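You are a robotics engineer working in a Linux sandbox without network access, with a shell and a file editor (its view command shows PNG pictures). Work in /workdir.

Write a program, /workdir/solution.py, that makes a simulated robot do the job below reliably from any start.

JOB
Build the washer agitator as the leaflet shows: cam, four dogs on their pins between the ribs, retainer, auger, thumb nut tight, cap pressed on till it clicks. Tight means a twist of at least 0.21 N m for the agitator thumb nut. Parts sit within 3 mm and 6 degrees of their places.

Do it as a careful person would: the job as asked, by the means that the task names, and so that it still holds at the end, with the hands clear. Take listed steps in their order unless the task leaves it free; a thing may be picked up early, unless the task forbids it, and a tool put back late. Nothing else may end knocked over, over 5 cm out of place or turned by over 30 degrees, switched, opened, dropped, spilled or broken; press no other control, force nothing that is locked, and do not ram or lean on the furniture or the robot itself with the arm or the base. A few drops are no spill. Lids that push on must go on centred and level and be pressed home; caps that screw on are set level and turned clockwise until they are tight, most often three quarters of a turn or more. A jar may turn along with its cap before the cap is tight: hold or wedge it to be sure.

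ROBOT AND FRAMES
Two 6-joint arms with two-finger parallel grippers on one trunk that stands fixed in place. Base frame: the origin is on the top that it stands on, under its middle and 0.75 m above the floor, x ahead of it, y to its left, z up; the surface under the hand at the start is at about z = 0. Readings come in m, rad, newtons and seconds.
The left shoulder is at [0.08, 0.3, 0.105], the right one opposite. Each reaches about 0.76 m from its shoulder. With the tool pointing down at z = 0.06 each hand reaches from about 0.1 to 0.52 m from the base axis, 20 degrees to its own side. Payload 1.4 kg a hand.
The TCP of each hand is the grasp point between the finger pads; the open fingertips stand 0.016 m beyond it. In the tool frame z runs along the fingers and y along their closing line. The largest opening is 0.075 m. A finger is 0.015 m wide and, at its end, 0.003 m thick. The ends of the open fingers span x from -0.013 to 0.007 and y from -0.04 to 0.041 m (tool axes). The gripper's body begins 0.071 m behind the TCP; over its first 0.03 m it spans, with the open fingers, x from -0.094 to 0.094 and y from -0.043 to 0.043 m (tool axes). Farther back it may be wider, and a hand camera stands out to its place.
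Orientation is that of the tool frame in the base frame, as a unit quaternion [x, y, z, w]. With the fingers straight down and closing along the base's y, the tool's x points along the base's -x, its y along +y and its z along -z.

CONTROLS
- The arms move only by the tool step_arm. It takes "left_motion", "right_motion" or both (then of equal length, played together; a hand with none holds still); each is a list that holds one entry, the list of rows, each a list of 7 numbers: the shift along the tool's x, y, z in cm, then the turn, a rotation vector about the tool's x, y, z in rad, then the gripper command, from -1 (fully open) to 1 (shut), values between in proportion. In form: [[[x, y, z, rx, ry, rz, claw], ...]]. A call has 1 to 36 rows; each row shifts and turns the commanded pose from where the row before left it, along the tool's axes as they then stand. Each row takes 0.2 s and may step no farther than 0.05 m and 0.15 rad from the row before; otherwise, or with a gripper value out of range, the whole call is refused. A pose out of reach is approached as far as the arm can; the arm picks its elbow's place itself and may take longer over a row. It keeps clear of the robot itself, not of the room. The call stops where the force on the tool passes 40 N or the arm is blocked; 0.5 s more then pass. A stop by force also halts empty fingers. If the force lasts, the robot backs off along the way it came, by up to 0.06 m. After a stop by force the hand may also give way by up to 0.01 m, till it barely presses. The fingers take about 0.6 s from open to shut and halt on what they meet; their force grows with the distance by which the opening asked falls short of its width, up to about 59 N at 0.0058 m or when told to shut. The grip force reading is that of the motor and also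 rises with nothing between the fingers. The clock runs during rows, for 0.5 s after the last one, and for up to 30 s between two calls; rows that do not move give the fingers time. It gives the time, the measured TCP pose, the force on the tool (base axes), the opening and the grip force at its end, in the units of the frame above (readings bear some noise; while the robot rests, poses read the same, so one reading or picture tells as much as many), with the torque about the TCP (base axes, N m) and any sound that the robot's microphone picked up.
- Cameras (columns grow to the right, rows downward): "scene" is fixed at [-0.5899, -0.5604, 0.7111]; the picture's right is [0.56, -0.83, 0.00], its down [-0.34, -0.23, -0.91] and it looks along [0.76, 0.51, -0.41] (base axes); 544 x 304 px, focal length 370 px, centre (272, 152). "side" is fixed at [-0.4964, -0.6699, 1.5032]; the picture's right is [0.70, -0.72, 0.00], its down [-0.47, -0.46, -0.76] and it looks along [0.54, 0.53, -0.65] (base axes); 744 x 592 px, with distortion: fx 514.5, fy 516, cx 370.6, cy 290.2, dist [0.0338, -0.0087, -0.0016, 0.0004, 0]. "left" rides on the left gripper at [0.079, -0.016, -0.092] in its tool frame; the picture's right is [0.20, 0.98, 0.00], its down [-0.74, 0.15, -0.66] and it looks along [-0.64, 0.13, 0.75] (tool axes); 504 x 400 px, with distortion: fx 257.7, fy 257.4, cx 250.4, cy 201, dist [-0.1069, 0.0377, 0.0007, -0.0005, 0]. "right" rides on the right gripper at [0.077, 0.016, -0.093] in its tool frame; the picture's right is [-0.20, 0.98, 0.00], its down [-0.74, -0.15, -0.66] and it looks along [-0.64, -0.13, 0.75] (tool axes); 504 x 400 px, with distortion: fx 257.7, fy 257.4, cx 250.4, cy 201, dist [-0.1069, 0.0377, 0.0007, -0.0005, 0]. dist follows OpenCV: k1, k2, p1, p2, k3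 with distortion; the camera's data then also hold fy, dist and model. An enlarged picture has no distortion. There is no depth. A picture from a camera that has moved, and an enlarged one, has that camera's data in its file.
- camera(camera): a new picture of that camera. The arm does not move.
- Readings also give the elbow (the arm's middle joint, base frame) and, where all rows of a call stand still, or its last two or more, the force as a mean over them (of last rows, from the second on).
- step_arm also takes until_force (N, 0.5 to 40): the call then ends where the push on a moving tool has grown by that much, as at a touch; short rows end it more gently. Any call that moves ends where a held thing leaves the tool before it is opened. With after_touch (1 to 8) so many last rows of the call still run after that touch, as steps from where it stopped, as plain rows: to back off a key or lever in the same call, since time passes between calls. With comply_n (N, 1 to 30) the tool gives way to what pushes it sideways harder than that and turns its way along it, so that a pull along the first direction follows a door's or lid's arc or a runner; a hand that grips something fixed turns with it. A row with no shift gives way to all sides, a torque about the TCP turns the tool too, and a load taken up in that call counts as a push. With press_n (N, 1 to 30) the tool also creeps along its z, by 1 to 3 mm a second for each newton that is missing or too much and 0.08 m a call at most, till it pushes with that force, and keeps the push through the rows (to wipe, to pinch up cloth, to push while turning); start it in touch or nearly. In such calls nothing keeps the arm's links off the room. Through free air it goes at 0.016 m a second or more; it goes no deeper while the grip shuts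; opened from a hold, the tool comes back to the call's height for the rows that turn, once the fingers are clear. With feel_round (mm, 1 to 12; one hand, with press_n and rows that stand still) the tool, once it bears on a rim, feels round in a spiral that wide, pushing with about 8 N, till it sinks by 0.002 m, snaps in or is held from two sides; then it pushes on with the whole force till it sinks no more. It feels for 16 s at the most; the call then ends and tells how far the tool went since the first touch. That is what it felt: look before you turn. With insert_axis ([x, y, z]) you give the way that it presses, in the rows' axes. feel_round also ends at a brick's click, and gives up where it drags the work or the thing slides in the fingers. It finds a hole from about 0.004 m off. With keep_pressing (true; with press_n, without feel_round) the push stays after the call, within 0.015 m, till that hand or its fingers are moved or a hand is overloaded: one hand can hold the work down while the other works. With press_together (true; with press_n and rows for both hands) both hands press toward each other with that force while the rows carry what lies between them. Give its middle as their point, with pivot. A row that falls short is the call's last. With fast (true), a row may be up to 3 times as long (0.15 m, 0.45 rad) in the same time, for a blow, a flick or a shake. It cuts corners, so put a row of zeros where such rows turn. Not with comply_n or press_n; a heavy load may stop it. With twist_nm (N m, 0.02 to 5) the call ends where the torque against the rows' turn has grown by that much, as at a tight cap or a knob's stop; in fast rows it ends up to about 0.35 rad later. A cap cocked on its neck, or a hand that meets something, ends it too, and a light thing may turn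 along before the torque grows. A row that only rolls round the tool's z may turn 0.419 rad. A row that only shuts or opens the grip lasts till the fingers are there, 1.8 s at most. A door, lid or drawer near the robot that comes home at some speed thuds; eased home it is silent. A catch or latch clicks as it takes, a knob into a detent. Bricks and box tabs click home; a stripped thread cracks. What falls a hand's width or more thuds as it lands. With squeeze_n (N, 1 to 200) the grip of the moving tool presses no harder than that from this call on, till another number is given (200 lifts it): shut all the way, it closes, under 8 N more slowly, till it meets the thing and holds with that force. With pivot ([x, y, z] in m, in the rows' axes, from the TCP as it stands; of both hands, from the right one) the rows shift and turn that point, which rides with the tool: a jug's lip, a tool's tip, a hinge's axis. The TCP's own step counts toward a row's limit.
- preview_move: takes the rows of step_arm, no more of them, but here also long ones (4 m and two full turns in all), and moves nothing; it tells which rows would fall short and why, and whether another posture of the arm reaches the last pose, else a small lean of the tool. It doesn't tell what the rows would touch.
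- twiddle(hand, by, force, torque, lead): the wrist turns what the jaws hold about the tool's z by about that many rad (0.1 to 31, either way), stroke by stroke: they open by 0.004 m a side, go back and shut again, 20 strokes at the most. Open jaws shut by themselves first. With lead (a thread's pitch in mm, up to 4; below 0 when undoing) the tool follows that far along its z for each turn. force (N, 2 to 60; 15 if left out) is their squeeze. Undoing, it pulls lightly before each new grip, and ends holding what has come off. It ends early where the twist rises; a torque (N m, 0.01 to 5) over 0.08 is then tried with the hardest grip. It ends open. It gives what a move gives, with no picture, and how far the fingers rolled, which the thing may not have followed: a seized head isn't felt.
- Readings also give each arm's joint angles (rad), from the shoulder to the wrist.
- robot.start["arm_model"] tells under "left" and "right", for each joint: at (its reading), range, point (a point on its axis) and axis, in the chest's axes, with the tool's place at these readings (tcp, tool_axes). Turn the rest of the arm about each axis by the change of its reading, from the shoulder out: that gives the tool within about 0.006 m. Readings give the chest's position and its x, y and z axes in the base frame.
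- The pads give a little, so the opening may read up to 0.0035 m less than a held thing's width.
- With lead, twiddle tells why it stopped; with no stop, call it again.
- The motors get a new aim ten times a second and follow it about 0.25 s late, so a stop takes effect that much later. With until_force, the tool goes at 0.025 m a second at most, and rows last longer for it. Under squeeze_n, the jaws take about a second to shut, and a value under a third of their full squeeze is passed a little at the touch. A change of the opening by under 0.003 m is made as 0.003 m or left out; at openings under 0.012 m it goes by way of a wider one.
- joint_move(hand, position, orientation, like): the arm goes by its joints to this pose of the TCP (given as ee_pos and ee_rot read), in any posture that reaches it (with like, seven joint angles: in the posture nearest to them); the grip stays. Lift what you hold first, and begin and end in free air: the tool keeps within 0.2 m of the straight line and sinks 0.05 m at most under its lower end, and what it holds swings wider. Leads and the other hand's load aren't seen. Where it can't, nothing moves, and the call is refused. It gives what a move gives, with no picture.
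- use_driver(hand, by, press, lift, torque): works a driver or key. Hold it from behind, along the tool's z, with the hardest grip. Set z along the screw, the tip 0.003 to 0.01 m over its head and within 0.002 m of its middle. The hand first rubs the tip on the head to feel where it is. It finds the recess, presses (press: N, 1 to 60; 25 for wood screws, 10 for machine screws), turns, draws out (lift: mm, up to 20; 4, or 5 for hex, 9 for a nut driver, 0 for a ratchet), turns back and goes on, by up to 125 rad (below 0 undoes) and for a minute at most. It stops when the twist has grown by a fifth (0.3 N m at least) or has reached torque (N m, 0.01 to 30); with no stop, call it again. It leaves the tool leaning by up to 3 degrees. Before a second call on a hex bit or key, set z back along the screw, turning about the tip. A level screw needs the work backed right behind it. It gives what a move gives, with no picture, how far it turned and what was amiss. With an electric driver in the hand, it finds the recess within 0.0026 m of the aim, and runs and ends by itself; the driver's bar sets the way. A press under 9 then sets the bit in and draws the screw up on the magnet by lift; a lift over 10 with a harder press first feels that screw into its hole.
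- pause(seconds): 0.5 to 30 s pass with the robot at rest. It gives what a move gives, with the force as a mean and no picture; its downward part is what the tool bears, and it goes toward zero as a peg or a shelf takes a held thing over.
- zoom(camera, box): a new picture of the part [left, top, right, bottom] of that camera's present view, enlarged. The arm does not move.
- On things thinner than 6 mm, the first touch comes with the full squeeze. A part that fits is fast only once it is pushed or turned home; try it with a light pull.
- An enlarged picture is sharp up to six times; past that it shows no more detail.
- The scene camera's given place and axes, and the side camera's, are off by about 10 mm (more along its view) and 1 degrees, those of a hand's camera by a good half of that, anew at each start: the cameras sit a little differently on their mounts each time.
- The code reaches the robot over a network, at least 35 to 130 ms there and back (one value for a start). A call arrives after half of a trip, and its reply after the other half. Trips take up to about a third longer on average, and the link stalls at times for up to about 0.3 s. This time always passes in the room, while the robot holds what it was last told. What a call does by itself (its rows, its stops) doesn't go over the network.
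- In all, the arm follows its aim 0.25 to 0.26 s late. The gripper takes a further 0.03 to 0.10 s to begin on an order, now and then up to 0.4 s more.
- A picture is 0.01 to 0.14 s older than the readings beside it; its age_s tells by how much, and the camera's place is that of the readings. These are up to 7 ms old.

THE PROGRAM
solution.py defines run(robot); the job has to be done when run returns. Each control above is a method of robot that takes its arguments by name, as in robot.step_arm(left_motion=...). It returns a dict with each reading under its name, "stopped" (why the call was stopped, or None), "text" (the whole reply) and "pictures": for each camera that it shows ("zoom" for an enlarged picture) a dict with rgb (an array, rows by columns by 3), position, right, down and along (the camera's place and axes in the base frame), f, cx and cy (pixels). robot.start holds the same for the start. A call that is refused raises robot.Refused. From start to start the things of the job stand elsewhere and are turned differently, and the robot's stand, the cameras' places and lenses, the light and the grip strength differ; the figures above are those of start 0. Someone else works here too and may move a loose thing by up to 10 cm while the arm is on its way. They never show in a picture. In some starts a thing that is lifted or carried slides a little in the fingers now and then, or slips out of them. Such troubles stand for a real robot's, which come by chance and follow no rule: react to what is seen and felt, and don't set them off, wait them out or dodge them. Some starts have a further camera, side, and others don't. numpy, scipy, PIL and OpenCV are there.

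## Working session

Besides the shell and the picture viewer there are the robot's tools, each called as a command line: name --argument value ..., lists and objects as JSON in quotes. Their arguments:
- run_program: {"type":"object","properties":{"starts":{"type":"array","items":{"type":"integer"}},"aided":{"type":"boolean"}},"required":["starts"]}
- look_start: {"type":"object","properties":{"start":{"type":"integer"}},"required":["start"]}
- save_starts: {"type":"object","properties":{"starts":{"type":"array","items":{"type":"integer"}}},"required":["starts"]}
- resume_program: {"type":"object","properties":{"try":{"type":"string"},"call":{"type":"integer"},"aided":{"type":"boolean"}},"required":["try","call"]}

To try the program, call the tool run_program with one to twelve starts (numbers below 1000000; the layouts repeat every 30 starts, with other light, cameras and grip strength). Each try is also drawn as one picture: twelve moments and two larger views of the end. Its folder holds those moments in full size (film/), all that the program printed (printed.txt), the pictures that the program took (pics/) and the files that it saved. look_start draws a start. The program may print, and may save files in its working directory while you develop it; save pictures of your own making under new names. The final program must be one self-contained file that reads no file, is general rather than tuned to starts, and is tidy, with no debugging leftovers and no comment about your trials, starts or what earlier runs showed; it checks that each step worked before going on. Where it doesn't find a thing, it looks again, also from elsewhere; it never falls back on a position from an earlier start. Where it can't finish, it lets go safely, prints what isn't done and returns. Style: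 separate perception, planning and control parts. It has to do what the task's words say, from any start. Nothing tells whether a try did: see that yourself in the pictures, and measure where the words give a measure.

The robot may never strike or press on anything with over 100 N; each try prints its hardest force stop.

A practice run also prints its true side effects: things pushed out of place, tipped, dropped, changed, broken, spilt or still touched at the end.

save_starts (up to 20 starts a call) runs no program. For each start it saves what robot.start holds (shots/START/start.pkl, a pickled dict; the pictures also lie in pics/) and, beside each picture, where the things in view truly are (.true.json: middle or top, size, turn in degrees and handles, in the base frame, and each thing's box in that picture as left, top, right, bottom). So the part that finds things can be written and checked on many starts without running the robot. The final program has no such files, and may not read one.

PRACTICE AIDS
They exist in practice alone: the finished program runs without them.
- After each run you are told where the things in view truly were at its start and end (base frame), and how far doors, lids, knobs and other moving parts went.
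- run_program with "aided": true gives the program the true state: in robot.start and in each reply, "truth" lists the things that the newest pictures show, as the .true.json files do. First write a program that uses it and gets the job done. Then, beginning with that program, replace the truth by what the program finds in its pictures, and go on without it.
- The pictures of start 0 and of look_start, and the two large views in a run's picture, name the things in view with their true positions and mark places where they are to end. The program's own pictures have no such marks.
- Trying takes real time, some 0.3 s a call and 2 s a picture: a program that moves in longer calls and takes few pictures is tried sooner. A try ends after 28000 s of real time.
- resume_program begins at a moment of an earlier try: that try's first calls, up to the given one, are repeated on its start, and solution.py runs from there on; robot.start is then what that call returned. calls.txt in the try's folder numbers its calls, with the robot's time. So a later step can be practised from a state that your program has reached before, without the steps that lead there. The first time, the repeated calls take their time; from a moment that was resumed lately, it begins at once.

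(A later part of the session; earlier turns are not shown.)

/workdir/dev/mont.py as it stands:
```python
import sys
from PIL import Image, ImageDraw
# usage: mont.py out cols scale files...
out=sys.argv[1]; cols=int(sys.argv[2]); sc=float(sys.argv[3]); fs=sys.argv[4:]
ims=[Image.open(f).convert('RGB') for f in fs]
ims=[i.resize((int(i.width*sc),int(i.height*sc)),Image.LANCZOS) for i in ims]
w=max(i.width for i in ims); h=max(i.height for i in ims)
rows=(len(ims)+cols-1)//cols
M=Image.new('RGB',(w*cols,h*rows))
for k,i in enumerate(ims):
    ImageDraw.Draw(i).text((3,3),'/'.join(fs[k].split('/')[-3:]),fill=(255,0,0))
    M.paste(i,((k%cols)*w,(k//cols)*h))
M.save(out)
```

View /workdir/tmp/a.png

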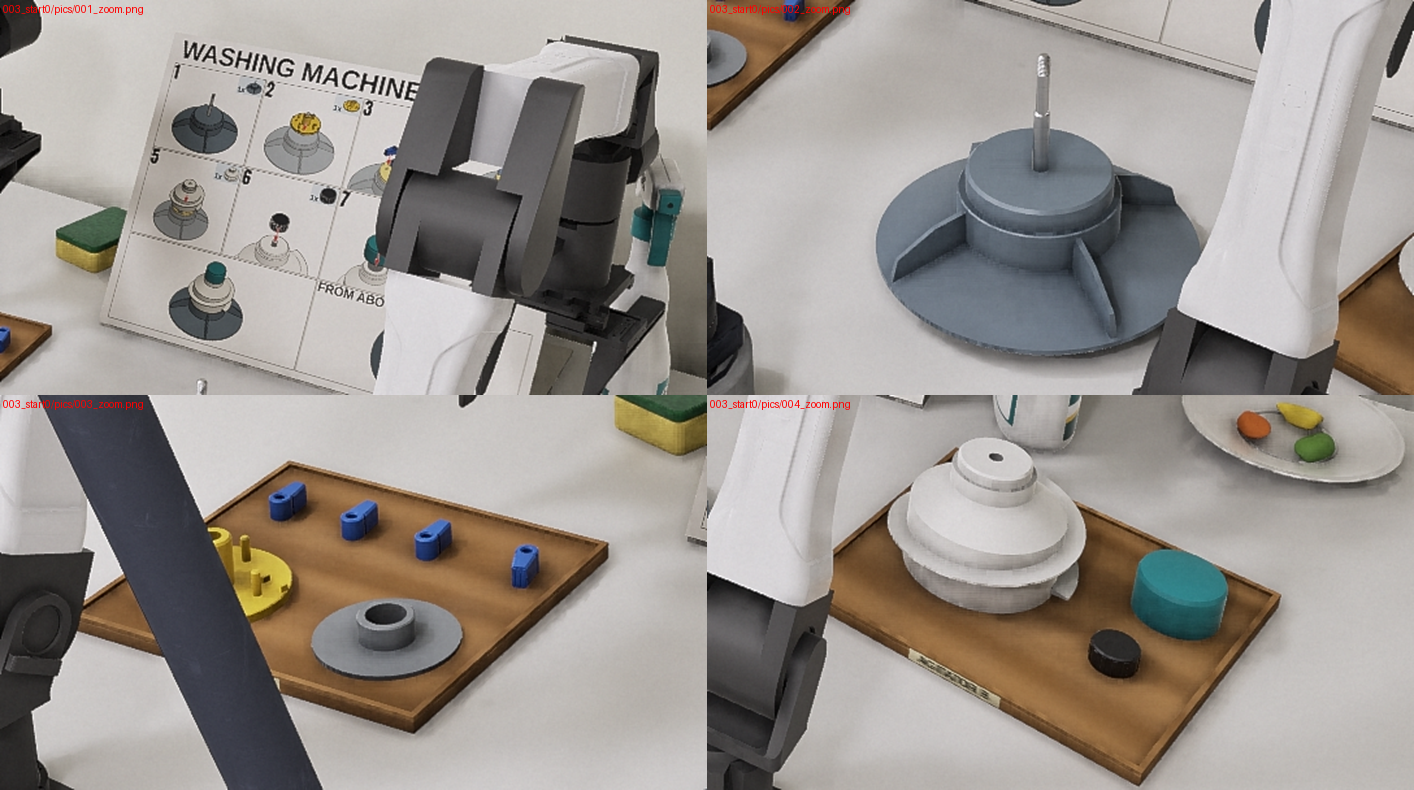

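View /workdir/tmp/b.png

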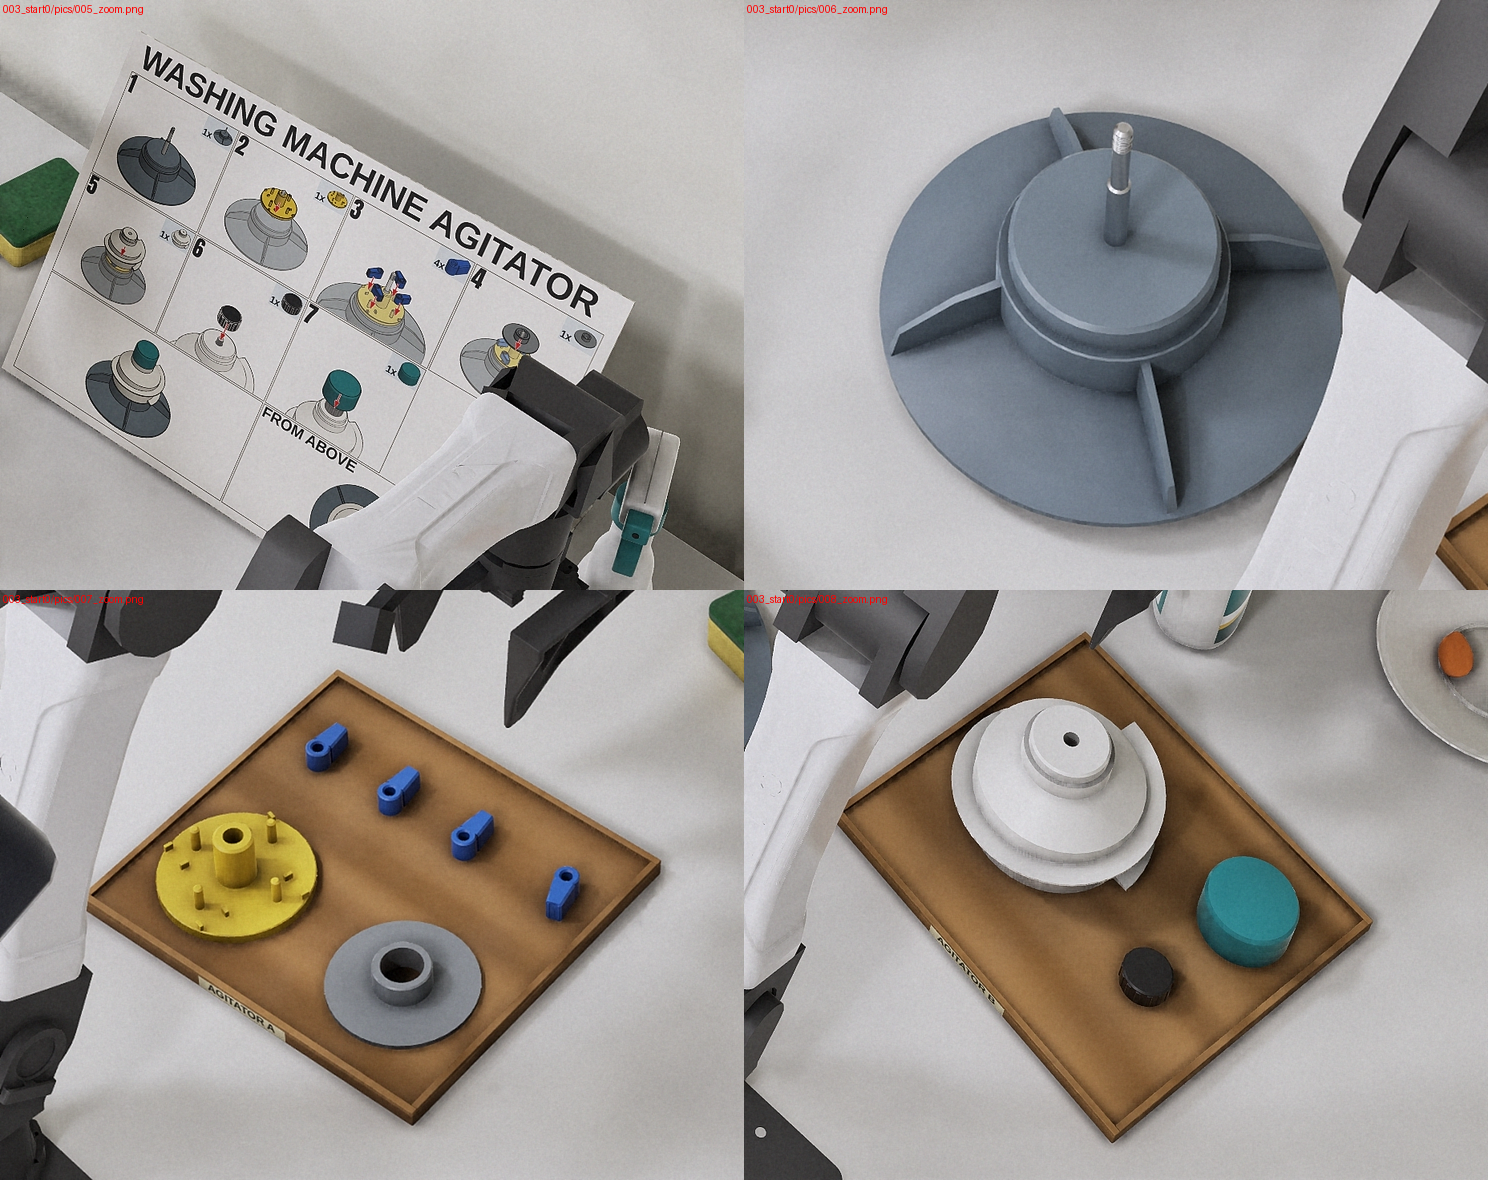

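```bash
cd /workdir; cat > dev/layouts.py <<'E'
import json,glob,pickle
import numpy as np
def truth(s):
    th={}
    for f in sorted(glob.glob(f'/workdir/shots/{s}/pics/*.true.json')):
        for t in json.load(open(f))['things']:
            th[(t['name'],tuple(t['centre']))]=t
    return list(th.values())
if __name__=='__main__':
  for s in range(30):
    T=truth(s)
    st=pickle.load(open(f'shots/{s}/start.pkl','rb'))
    g=lambda n:[ (t['centre'][0],t['centre'][1],int(t.get('yaw',0))) for t in T if t['name']==n]
    print(s,'side' in st['pictures'],np.round(st['left_ee_pos'][:2],2),np.round(st['right_ee_pos'][:2],2),'base',g('agitator base'),'dogb',g('dog parts board'),'augb',g('auger parts board'),'spray',g('spray bottle'),'leaf',g('washing machine agitator leaflet'),len(g('agitator dog')))
    szs={(t['name'],tuple(t.get('size',[])),t.get('tilt')) for t in T if 'agit' in t['name'] or 'dog' in t['name']}
    if s==0: s0=szs
    if szs-s0: print('   ',szs-s0)
  print({t['name'] for s in range(30) for t in truth(s)})
E
python3 dev/layouts.py | grep -v "^    {('washing"; python3 dev/mont.py tmp/a.png 3 1 shots/{1,2,3,4,5,6,7,8,9,10,11,12}/pics/000_scene.png
```

```text
0 True [0.4 0.3] [ 0.4 -0.3] base [(0.231, -0.101, 102)] dogb [(0.32, 0.288, -83)] augb [(0.334, -0.395, -100)] spray [(0.544, -0.332, 21)] leaf [] 4
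1 True [0.4 0.3] [ 0.4 -0.3] base [(0.256, -0.114, 99)] dogb [(0.32, 0.195, -90)] augb [(0.303, -0.462, -63)] spray [(0.606, -0.433, 21)] leaf [(0.589, -0.092, -93)] 4
2 True [0.4 0.3] [ 0.39 -0.22] base [(0.211, -0.101, 84)] dogb [(0.262, 0.299, -93)] augb [(0.271, -0.372, -82)] spray [(0.548, -0.313, 3)] leaf [(0.551, -0.023, -89)] 4
3 True [0.4 0.3] [ 0.4 -0.3] base [(0.217, -0.161, -178)] dogb [(0.372, 0.195, -88)] augb [(0.341, -0.493, -89)] spray [(0.546, -0.425, 18)] leaf [(0.602, -0.12, -91)] 4
4 True [0.4 0.3] [ 0.4 -0.3] base [(0.177, -0.109, 79)] dogb [(0.27, 0.195, -90)] augb [(0.29, -0.448, -87)] spray [(0.525, -0.442, -16)] leaf [(0.529, -0.152, -90)] 4
5 True [0.4 0.3] [ 0.4 -0.3] base [(0.217, -0.131, 168)] dogb [(0.32, 0.195, -90)] augb [(0.302, -0.493, -73)] spray [(0.592, -0.448, -8)] leaf [(0.574, -0.103, -91)] 4
6 True [0.4 0.3] [ 0.4 -0.3] base [(0.206, -0.095, -83)] dogb [(0.32, 0.295, -90)] augb [(0.337, -0.386, -75)] spray [(0.635, -0.355, -11)] leaf [] 4
7 True [0.4 0.3] [ 0.25 -0.49] base [(0.243, -0.13, -101)] dogb [(0.32, 0.195, -90)] augb [(0.323, -0.445, -85)] spray [(0.604, -0.446, 9)] leaf [] 4
8 True [0.4 0.3] [ 0.4 -0.3] base [(0.254, -0.152, 81)] dogb [(0.285, 0.237, -81)] augb [(0.305, -0.408, -90)] spray [(0.587, -0.391, 23)] leaf [(0.533, -0.035, -91)] 4
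9 True [0.4 0.3] [ 0.4 -0.3] base [(0.214, -0.082, 112)] dogb [(0.331, 0.239, -81)] augb [(0.332, -0.412, -115)] spray [(0.62, -0.39, -11)] leaf [(0.598, -0.083, -90)] 4
10 True [0.4 0.3] [ 0.4 -0.3] base [(0.258, -0.102, 129)] dogb [(0.342, 0.195, -91)] augb [(0.295, -0.477, -79)] spray [(0.57, -0.439, -26)] leaf [(0.595, -0.151, -92)] 4
11 True [0.39 0.3 ] [ 0.25 -0.49] base [(0.225, -0.112, -175)] dogb [(0.32, 0.195, -90)] augb [(0.33, -0.44, -60)] spray [(0.571, -0.445, -12)] leaf [] 4
12 True [0.4 0.3] [ 0.27 -0.46] base [(0.204, -0.081, 86)] dogb [(0.281, 0.254, -97)] augb [(0.307, -0.434, -97)] spray [(0.534, -0.394, -27)] leaf [] 4
13 True [0.4 0.3] [ 0.39 -0.22] base [(0.222, -0.084, -111)] dogb [(0.32, 0.295, -90)] augb [(0.306, -0.385, -88)] spray [(0.574, -0.319, 0)] leaf [(0.546, -0.054, -89)] 4
14 True [0.4 0.3] [ 0.29 -0.44] base [(0.205, -0.094, 174)] dogb [(0.27, 0.295, -90)] augb [(0.284, -0.398, -104)] spray [(0.494, -0.36, -12)] leaf [] 4
15 True [0.4 0.3] [ 0.4 -0.3] base [(0.283, -0.106, -94)] dogb [(0.32, 0.295, -90)] augb [(0.354, -0.399, -81)] spray [(0.632, -0.334, -16)] leaf [] 4
16 True [0.4 0.3] [ 0.4 -0.3] base [(0.296, -0.204, -95)] dogb [(0.32, 0.195, -90)] augb [(0.292, -0.489, -75)] spray [(0.613, -0.444, -27)] leaf [(0.586, -0.134, -87)] 4
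17 True [0.4 0.3] [ 0.4 -0.3] base [(0.241, -0.086, -70)] dogb [(0.32, 0.295, -90)] augb [(0.311, -0.405, -71)] spray [(0.57, -0.33, 25)] leaf [(0.572, -0.028, -85)] 4
18 True [0.4 0.3] [ 0.4 -0.3] base [(0.179, -0.084, -99)] dogb [(0.272, 0.243, -89)] augb [(0.292, -0.399, -95)] spray [(0.56, -0.382, 3)] leaf [(0.548, -0.07, -92)] 4
19 True [0.39 0.3 ] [ 0.4 -0.3] base [(0.229, -0.122, 164)] dogb [(0.32, 0.195, -90)] augb [(0.336, -0.488, -107)] spray [(0.572, -0.422, 10)] leaf [(0.593, -0.115, -86)] 4
20 True [0.4 0.3] [ 0.24 -0.5 ] base [(0.252, -0.163, 97)] dogb [(0.346, 0.199, -92)] augb [(0.332, -0.49, -109)] spray [(0.585, -0.415, 0)] leaf [] 4
21 True [0.4 0.3] [ 0.4 -0.3] base [(0.321, -0.104, -89)] dogb [(0.309, 0.297, -92)] augb [(0.314, -0.372, -76)] spray [(0.618, -0.343, -34)] leaf [] 4
22 True [0.4 0.3] [ 0.4 -0.3] base [(0.217, -0.117, -95)] dogb [(0.329, 0.19, -81)] augb [(0.306, -0.504, -71)] spray [(0.597, -0.427, 21)] leaf [(0.58, -0.105, -91)] 4
23 True [0.39 0.3 ] [ 0.4 -0.3] base [(0.255, -0.151, 154)] dogb [(0.342, 0.195, -89)] augb [(0.278, -0.49, -64)] spray [(0.63, -0.43, -23)] leaf [(0.573, -0.109, -93)] 4
24 True [0.4 0.3] [ 0.25 -0.49] base [(0.247, -0.118, -170)] dogb [(0.32, 0.195, -90)] augb [(0.331, -0.455, -75)] spray [(0.558, -0.413, 2)] leaf [] 4
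25 True [0.4 0.3] [ 0.25 -0.49] base [(0.238, -0.105, 71)] dogb [(0.31, 0.202, -96)] augb [(0.288, -0.451, -61)] spray [(0.594, -0.443, 40)] leaf [] 4
26 True [0.4 0.3] [ 0.4 -0.3] base [(0.228, -0.132, -92)] dogb [(0.32, 0.195, -90)] augb [(0.316, -0.463, -92)] spray [(0.548, -0.42, 1)] leaf [(0.562, -0.104, -84)] 4
27 True [0.4 0.3] [ 0.23 -0.5 ] base [(0.324, -0.204, -88)] dogb [(0.32, 0.195, -90)] augb [(0.359, -0.482, -90)] spray [] leaf [] 4
28 True [0.4 0.3] [ 0.24 -0.5 ] base [(0.243, -0.138, 70)] dogb [(0.312, 0.194, -90)] augb [(0.315, -0.487, -64)] spray [(0.591, -0.424, 7)] leaf [] 4
29 True [0.4 0.3] [ 0.25 -0.49] base [(0.243, -0.116, 179)] dogb [(0.339, 0.19, -85)] augb [(0.346, -0.446, -86)] spray [(0.552, -0.451, 13)] leaf [] 4
{'auger parts board', 'scrap saucer', 'agitator base', 'celery stub', 'agitator auger', 'agitator cam', 'spray bottle', 'spray bottle trigger', 'dog parts board', 'dish sponge', 'washing machine agitator leaflet', 'dog retainer', 'agitator cap', 'agitator dog', 'carrot top', 'agitator thumb nut'}
```

View /workdir/tmp/a.png

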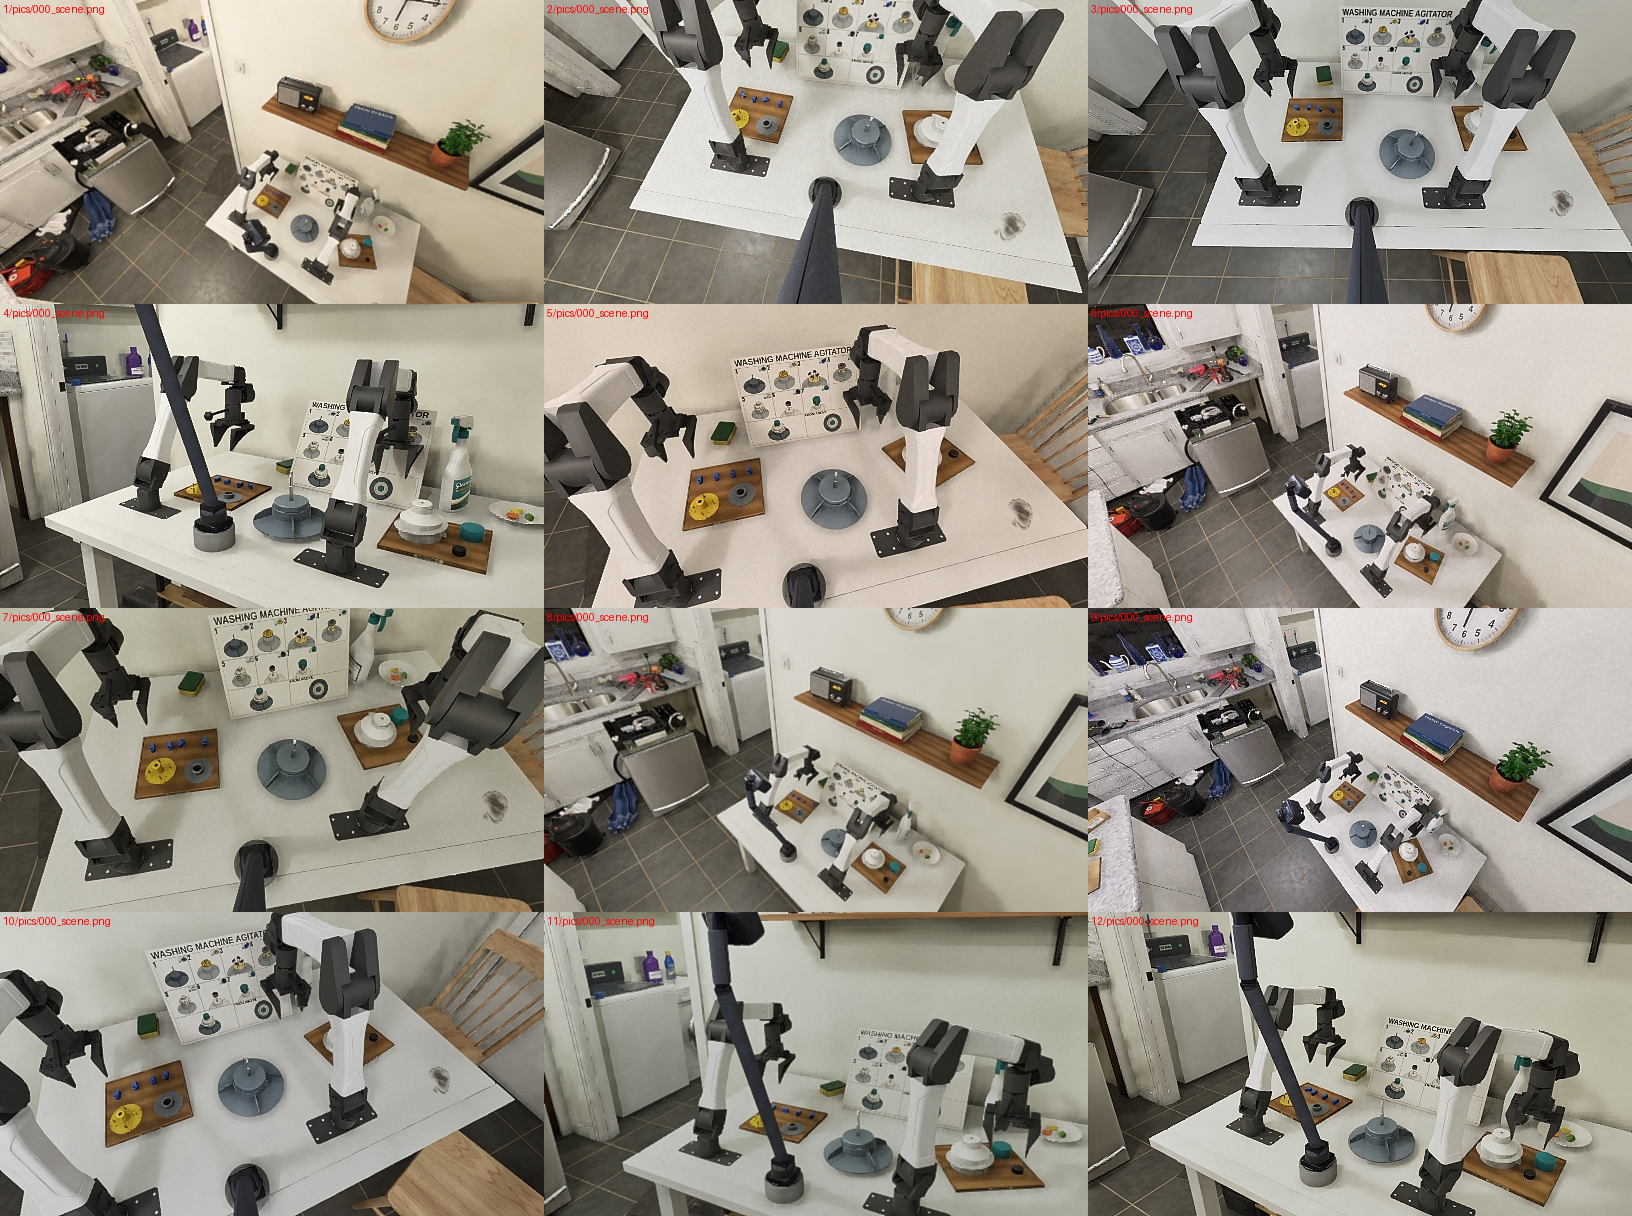

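```bash
cd /workdir; cat > dev/kin.py <<'E'
import numpy as np, pickle
from scipy.spatial.transform import Rotation as Rot
from scipy.optimize import least_squares
IDX=[0,1,3,4,5,6]
class Kin:
    def __init__(s,start,hand):
        m=start['arm_model'][hand]
        s.at=np.array(m['at'])[IDX]; s.rng=np.array(m['range'])[IDX]
        s.c=np.array(start['chest position'])
        s.pt=np.array(m['point'])[IDX]+s.c; s.ax=np.array(m['axis'])[IDX]; s.ax/=np.linalg.norm(s.ax,axis=1)[:,None]
        s.T0=np.eye(4); s.T0[:3,:3]=Rot.from_matrix(np.array(m['tool_axes']).T).as_matrix(); s.T0[:3,3]=np.array(m['tcp'])+s.c
    def fk(s,q):
        T=np.eye(4)
        for i in range(6):
            R=Rot.from_rotvec(s.ax[i]*(q[i]-s.at[i])).as_matrix()
            A=np.eye(4);A[:3,:3]=R;A[:3,3]=s.pt[i]-R@s.pt[i]
            T=T@A
        return T@s.T0
    def ik(s,T,q0=None):
        q0=s.at.copy() if q0 is None else q0
        def f(q):
            F=s.fk(q); return np.r_[F[:3,3]-T[:3,3],0.2*Rot.from_matrix(F[:3,:3]@T[:3,:3].T).as_rotvec()]
        r=least_squares(f,np.clip(q0,s.rng[:,0]+1e-3,s.rng[:,1]-1e-3),bounds=(s.rng[:,0],s.rng[:,1]))
        return r.x,np.linalg.norm(r.fun)
def down(p,yaw):
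    T=np.eye(4);T[:3,:3]=Rot.from_euler('z',yaw).as_matrix()@np.diag([-1,1,-1.]);T[:3,3]=p;return T
if __name__=='__main__':
    st=pickle.load(open('/workdir/shots/0/start.pkl','rb'))
    k=Kin(st,'left')
    for z in [0.02,0.06,0.1,0.14,0.17,0.2,0.23,0.26]:
        ok=[]
        for r in np.arange(0.05,0.62,0.01):
            q,e=k.ik(down([0.06+r,0.3,z],0))
            if e<5e-4: ok.append((round(r,2),np.round(q,2)))
        print(z,ok[0] if ok else None,ok[-1] if ok else None)
    from layouts import truth
    for s in range(30):
        T=truth(s); b=[t for t in T if t['name']=='agitator base'][0]['centre']
        print(s,round(np.hypot(b[0]-.06,b[1]-.3),3),round(np.hypot(b[0]-.06,b[1]+.3),3),'dogs from right',[round(np.hypot(t['centre'][0]-.06,t['centre'][1]+.3),2) for t in T if t['name'] in('agitator dog','agitator cam','dog retainer')])
E
python3 dev/kin.py
```

```text
0.02 (np.float64(0.05), array([-0.  , -0.72,  2.7 ,  1.16,  1.57, -0.  ])) (np.float64(0.46), array([-0.  ,  1.09,  0.59,  1.46,  1.57, -0.  ]))
0.06 (np.float64(0.05), array([-0.  , -0.74,  2.55,  1.33,  1.57, -0.  ])) (np.float64(0.44), array([-0.  ,  0.95,  0.69,  1.5 ,  1.57, -0.  ]))
0.1 (np.float64(0.05), array([-0.  , -0.73,  2.39,  1.48,  1.57, -0.  ])) (np.float64(0.41), array([-0.  ,  0.78,  0.83,  1.52,  1.57, -0.  ]))
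0.14 (np.float64(0.09), array([-0.  , -0.53,  2.15,  1.52,  1.57, -0.  ])) (np.float64(0.36), array([-0.  ,  0.54,  1.07,  1.53,  1.57, -0.  ]))
0.17 (np.float64(0.15), array([-0.  , -0.28,  1.89,  1.54,  1.57, -0.  ])) (np.float64(0.29), array([-0.  ,  0.26,  1.36,  1.53,  1.57, -0.  ]))
0.2 None None
0.23 None None
0.26 None None
0 0.436 0.262 dogs from right [np.float64(0.67), np.float64(0.74), np.float64(0.69), np.float64(0.65), np.float64(0.6), np.float64(0.57)]
1 0.458 0.27 dogs from right [np.float64(0.59), np.float64(0.65), np.float64(0.61), np.float64(0.58), np.float64(0.55), np.float64(0.49)]
2 0.428 0.25 dogs from right [np.float64(0.68), np.float64(0.73), np.float64(0.67), np.float64(0.63), np.float64(0.58), np.float64(0.57)]
3 0.487 0.21 dogs from right [np.float64(0.61), np.float64(0.67), np.float64(0.64), np.float64(0.6), np.float64(0.55), np.float64(0.51)]
4 0.425 0.224 dogs from right [np.float64(0.58), np.float64(0.62), np.float64(0.58), np.float64(0.54), np.float64(0.51), np.float64(0.47)]
5 0.459 0.231 dogs from right [np.float64(0.59), np.float64(0.65), np.float64(0.61), np.float64(0.56), np.float64(0.52), np.float64(0.5)]
6 0.421 0.252 dogs from right [np.float64(0.69), np.float64(0.74), np.float64(0.7), np.float64(0.65), np.float64(0.6), np.float64(0.58)]
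7 0.467 0.25 dogs from right [np.float64(0.59), np.float64(0.65), np.float64(0.61), np.float64(0.58), np.float64(0.52), np.float64(0.49)]
8 0.492 0.244 dogs from right [np.float64(0.61), np.float64(0.68), np.float64(0.63), np.float64(0.59), np.float64(0.55), np.float64(0.51)]
9 0.412 0.267 dogs from right [np.float64(0.63), np.float64(0.7), np.float64(0.66), np.float64(0.63), np.float64(0.58), np.float64(0.53)]
10 0.448 0.28 dogs from right [np.float64(0.6), np.float64(0.66), np.float64(0.62), np.float64(0.58), np.float64(0.55), np.float64(0.5)]
11 0.444 0.25 dogs from right [np.float64(0.59), np.float64(0.65), np.float64(0.61), np.float64(0.56), np.float64(0.52), np.float64(0.49)]
12 0.407 0.262 dogs from right [np.float64(0.65), np.float64(0.67), np.float64(0.64), np.float64(0.59), np.float64(0.54), np.float64(0.53)]
13 0.417 0.27 dogs from right [np.float64(0.69), np.float64(0.74), np.float64(0.7), np.float64(0.65), np.float64(0.62), np.float64(0.6)]
14 0.42 0.252 dogs from right [np.float64(0.67), np.float64(0.72), np.float64(0.67), np.float64(0.65), np.float64(0.58), np.float64(0.56)]
15 0.463 0.296 dogs from right [np.float64(0.69), np.float64(0.74), np.float64(0.7), np.float64(0.66), np.float64(0.6), np.float64(0.58)]
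16 0.557 0.255 dogs from right [np.float64(0.59), np.float64(0.65), np.float64(0.61), np.float64(0.56), np.float64(0.52), np.float64(0.49)]
17 0.426 0.28 dogs from right [np.float64(0.69), np.float64(0.74), np.float64(0.7), np.float64(0.66), np.float64(0.6), np.float64(0.58)]
18 0.402 0.247 dogs from right [np.float64(0.62), np.float64(0.68), np.float64(0.63), np.float64(0.58), np.float64(0.54), np.float64(0.5)]
19 0.455 0.245 dogs from right [np.float64(0.59), np.float64(0.65), np.float64(0.61), np.float64(0.56), np.float64(0.52), np.float64(0.49)]
20 0.501 0.236 dogs from right [np.float64(0.61), np.float64(0.67), np.float64(0.63), np.float64(0.58), np.float64(0.54), np.float64(0.51)]
21 0.481 0.326 dogs from right [np.float64(0.69), np.float64(0.74), np.float64(0.69), np.float64(0.64), np.float64(0.6), np.float64(0.58)]
22 0.446 0.241 dogs from right [np.float64(0.6), np.float64(0.66), np.float64(0.61), np.float64(0.57), np.float64(0.53), np.float64(0.49)]
23 0.491 0.245 dogs from right [np.float64(0.61), np.float64(0.66), np.float64(0.62), np.float64(0.58), np.float64(0.54), np.float64(0.5)]
24 0.458 0.261 dogs from right [np.float64(0.58), np.float64(0.65), np.float64(0.61), np.float64(0.58), np.float64(0.52), np.float64(0.49)]
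25 0.442 0.264 dogs from right [np.float64(0.6), np.float64(0.65), np.float64(0.61), np.float64(0.54), np.float64(0.51), np.float64(0.49)]
26 0.464 0.238 dogs from right [np.float64(0.6), np.float64(0.65), np.float64(0.61), np.float64(0.58), np.float64(0.52), np.float64(0.49)]
27 0.569 0.281 dogs from right [np.float64(0.59), np.float64(0.65), np.float64(0.61), np.float64(0.57), np.float64(0.52), np.float64(0.49)]
28 0.475 0.244 dogs from right [np.float64(0.59), np.float64(0.65), np.float64(0.6), np.float64(0.56), np.float64(0.52), np.float64(0.48)]
29 0.454 0.26 dogs from right [np.float64(0.59), np.float64(0.66), np.float64(0.62), np.float64(0.58), np.float64(0.55), np.float64(0.49)]
```

```bash
cd /workdir; cat > solution.py <<'E'
import numpy as np, os, time, pickle
from scipy.spatial.transform import Rotation as Rot
def run(robot):
    print(os.getcwd(), os.path.exists('/workdir/dev/kin.py'), [a for a in dir(robot) if not a.startswith('_')])
    def show(tag,r,h='left'):
        print(tag,r['time_s'],r[h+'_ee_pos'],np.round(Rot.from_quat(r[h+'_ee_rot']).as_euler('xyz',degrees=True),1),r[h+'_force'],r[h+'_joint angles'],r['stopped'],list(r.get('pictures',{})))
    show('start',robot.start)
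    r=robot.step_arm(left_motion=[[[0,0,0,0,0,0,-1]]]); print(r['text']); print(r.keys())
    show('zero',r)
    for i in range(2):
        r=robot.step_arm(left_motion=[[[0,0,0,0,0,0,-1]]]); show('zero',r)
    for i in range(8):
        r=robot.step_arm(left_motion=[[[0,0.1,0,0,0,0,-1]]]); show('y+1',r)
    for i in range(12):
        r=robot.step_arm(left_motion=[[[0,-0.1,0,0,0,0,-1]]]); show('y-1',r)
    for i in range(8):
        r=robot.step_arm(left_motion=[[[0.1,0,0,0,0,0,-1]]]); show('x+1',r)
    for i in range(12):
        r=robot.step_arm(left_motion=[[[-0.1,0,0,0,0,0,-1]]]); show('x-1',r)
    for i in range(8):
        r=robot.step_arm(left_motion=[[[0,0,0.1,0,0,0,-1]]]); show('z+1',r)
    for i in range(12):
        r=robot.step_arm(left_motion=[[[0,0,-0.1,0,0,0,-1]]]); show('z-1',r)
    r=robot.pause(seconds=2); show('pause',r)
    r=robot.preview_move(left_motion=[[[0,0,-10,0,0,0,-1]]]); print(r['text'])
E
```

```text
(no output)
```

run_program --starts '[0]'

```text
start 0: the program ran to its end; ended at 50 s after 65 calls; force stops 0; side effects: none; picture: runs/004_start0/film.png
truly, at the start (base frame, m): agitator base middle [0.231, -0.101, 0.076], turned 102.0 degrees; agitator cam middle [0.269, 0.341, 0.026], turned -83.0 degrees; agitator dog middle [0.362, 0.372, 0.015], turned 7.0 degrees; agitator dog middle [0.369, 0.321, 0.015], turned 7.0 degrees; agitator dog middle [0.375, 0.269, 0.015], turned 7.0 degrees; agitator dog middle [0.382, 0.207, 0.015], turned -155.0 degrees; dog retainer middle [0.283, 0.225, 0.017], turned -83.0 degrees; agitator auger middle [0.341, -0.356, 0.05], turned -100.0 degrees; agitator thumb nut middle [0.294, -0.453, 0.016], turned 180.0 degrees; agitator cap middle [0.364, -0.474,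 0.024], turned -100.0 degrees; dog parts board middle [0.32, 0.288, 0.006], turned -83.0 degrees; spray bottle middle [0.544, -0.332, 0.135], turned 21.0 degrees; spray bottle trigger middle [0.51, -0.345, 0.225], turned to -0.0 degrees (shut 0.0, open 20.0); auger parts board middle [0.334, -0.395, 0.006], turned -100.0 degrees; dish sponge middle [0.619, 0.249, 0.016]; carrot top middle [0.605, -0.475, 0.012], turned -154.0 degrees
truly, at the end (base frame, m): agitator base middle [0.231, -0.101, 0.076], turned 102.0 degrees; agitator cam middle [0.269, 0.341, 0.026], turned -83.0 degrees; agitator dog middle [0.362, 0.372, 0.015], turned 7.0 degrees; agitator dog middle [0.369, 0.321, 0.015], turned 7.0 degrees; agitator dog middle [0.375, 0.269, 0.015], turned 7.0 degrees; agitator dog middle [0.382, 0.207, 0.015], turned -155.0 degrees; dog retainer middle [0.283, 0.225, 0.017], turned -83.0 degrees; agitator auger middle [0.341, -0.356, 0.05], turned -100.0 degrees; agitator thumb nut middle [0.294, -0.453, 0.016], turned 180.0 degrees; agitator cap middle [0.364, -0.474, 0.024], turned -100.0 degrees; dog parts board middle [0.32, 0.288, 0.006], turned -83.0 degrees; spray bottle middle [0.544, -0.332, 0.135], turned 21.0 degrees; spray bottle trigger middle [0.51, -0.345, 0.225], turned to -0.0 degrees (shut 0.0, open 20.0); auger parts board middle [0.334, -0.395, 0.006], turned -100.0 degrees; dish sponge middle [0.619, 0.249, 0.016]; carrot top middle [0.605, -0.475, 0.012], turned -154.0 degrees
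truly, parts that move: spray bottle trigger turns from 0 (shut) to 20 (open) degrees: -0 at the start, -0 to -0 on the way, -0 at the end
, 1.311, 1.396, 1.564, 0.016] None []
z+1 36.5 [0.399, 0.2927, 0.1159] [-179.5   -0.9  180. ] [0.2, 0.2, -0.1] [0.016, 0.45, 0.0, 1.311, 1.396, 1.564, 0.016] None []
z+1 37.2 [0.3989, 0.2927, 0.1139] [-179.5   -1.   180. ] [-0.6, -0.1, 1.4] [0.016, 0.45, 0.0, 1.318, 1.391, 1.564, 0.016] None []
z+1 38.0 [0.3995, 0.2928, 0.1134] [-179.5   -0.8  180. ] [0.6, -0.6, 0.1] [0.016, 0.452, 0.0, 1.318, 1.386, 1.564, 0.016] None []
z+1 38.8 [0.3989, 0.2929, 0.1123] [-179.5   -0.9  180. ] [0.7, -0.1, 1.3] [0.016, 0.45, 0.0, 1.323, 1.384, 1.564, 0.016] None []
z-1 39.5 [0.3988, 0.2929, 0.1123] [-179.5   -1.   180. ] [-0.3, -0.1, 1.3] [0.016, 0.45, 0.0, 1.323, 1.384, 1.564, 0.016] None []
z-1 40.3 [0.3988, 0.2926, 0.1123] [-179.5   -1.   180. ] [-1.3, 0.6, 0.4] [0.016, 0.452, 0.0, 1.323, 1.384, 1.564, 0.016] None []
z-1 41.0 [0.3987, 0.2925, 0.1123] [-179.5   -1.   180. ] [-1.1, 0.9, -0.1] [0.017, 0.452, 0.0, 1.323, 1.384, 1.564, 0.016] None []
z-1 41.8 [0.3986, 0.2925, 0.1123] [-179.7   -1.   180. ] [-4.3, 0.3, -2.0] [0.016, 0.452, 0.0, 1.323, 1.386, 1.564, 0.016] None []
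z-1 42.5 [0.3982, 0.2927, 0.113] [-179.7   -1.1  180. ] [-0.5, 0.6, 0.8] [0.016, 0.452, 0.0, 1.321, 1.391, 1.564, 0.016] None []
z-1 43.3 [0.3981, 0.2933, 0.1137] [-179.5   -1.3 -179.9] [-6.3, -0.4, -2.5] [0.014, 0.452, 0.0, 1.318, 1.395, 1.564, 0.016] None []
z-1 44.0 [0.3978, 0.2925, 0.1146] [-179.5   -1.3  180. ] [-2.9, -0.1, -1.8] [0.016, 0.452, 0.0, 1.314, 1.398, 1.564, 0.016] None []
z-1 44.8 [0.3984, 0.2928, 0.116] [-179.7   -1.1  180. ] [-4.0, -0.2, -1.4] [0.016, 0.452, 0.0, 1.307, 1.401, 1.564, 0.016] None []
z-1 45.5 [0.3983, 0.2928, 0.1174] [-179.7   -1.1  180. ] [-2.7, -0.3, -1.2] [0.016, 0.452, 0.0, 1.302, 1.408, 1.564, 0.016] None []
z-1 46.3 [0.3988, 0.2922, 0.1192] [-179.7   -1.1  180. ] [-0.8, -0.8, 0.8] [0.017, 0.454, 0.0, 1.293, 1.414, 1.564, 0.017] None []
z-1 47.1 [0.3981, 0.2932, 0.1194] [-179.7   -1.1 -179.9] [-2.1, -0.2, 0.1] [0.014, 0.454, 0.0, 1.293, 1.417, 1.564, 0.016] None []
z-1 47.8 [0.3983, 0.2929, 0.1197] [-179.7   -1.3 -179.9] [-3.6, 0.6, -0.4] [0.016, 0.454, 0.0, 1.29, 1.419, 1.564, 0.016] None []
pause 50.4 [0.3984, 0.2929, 0.1197] [-179.5   -1.3 -179.9] [-2.6, -0.3, -2.0] [0.016, 0.456, 0.0, 1.288, 1.419, 1.564, 0.016] None []
left hand would fall short: row 1 (row 1: joint 4 at its end (1 is at the shoulder); short by 0.074 m and 0.0 rad; no clear posture reaches the last pose from here; it does with the tool turned by [0.0, -0.262, 0.0] rad about the base axes)
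```

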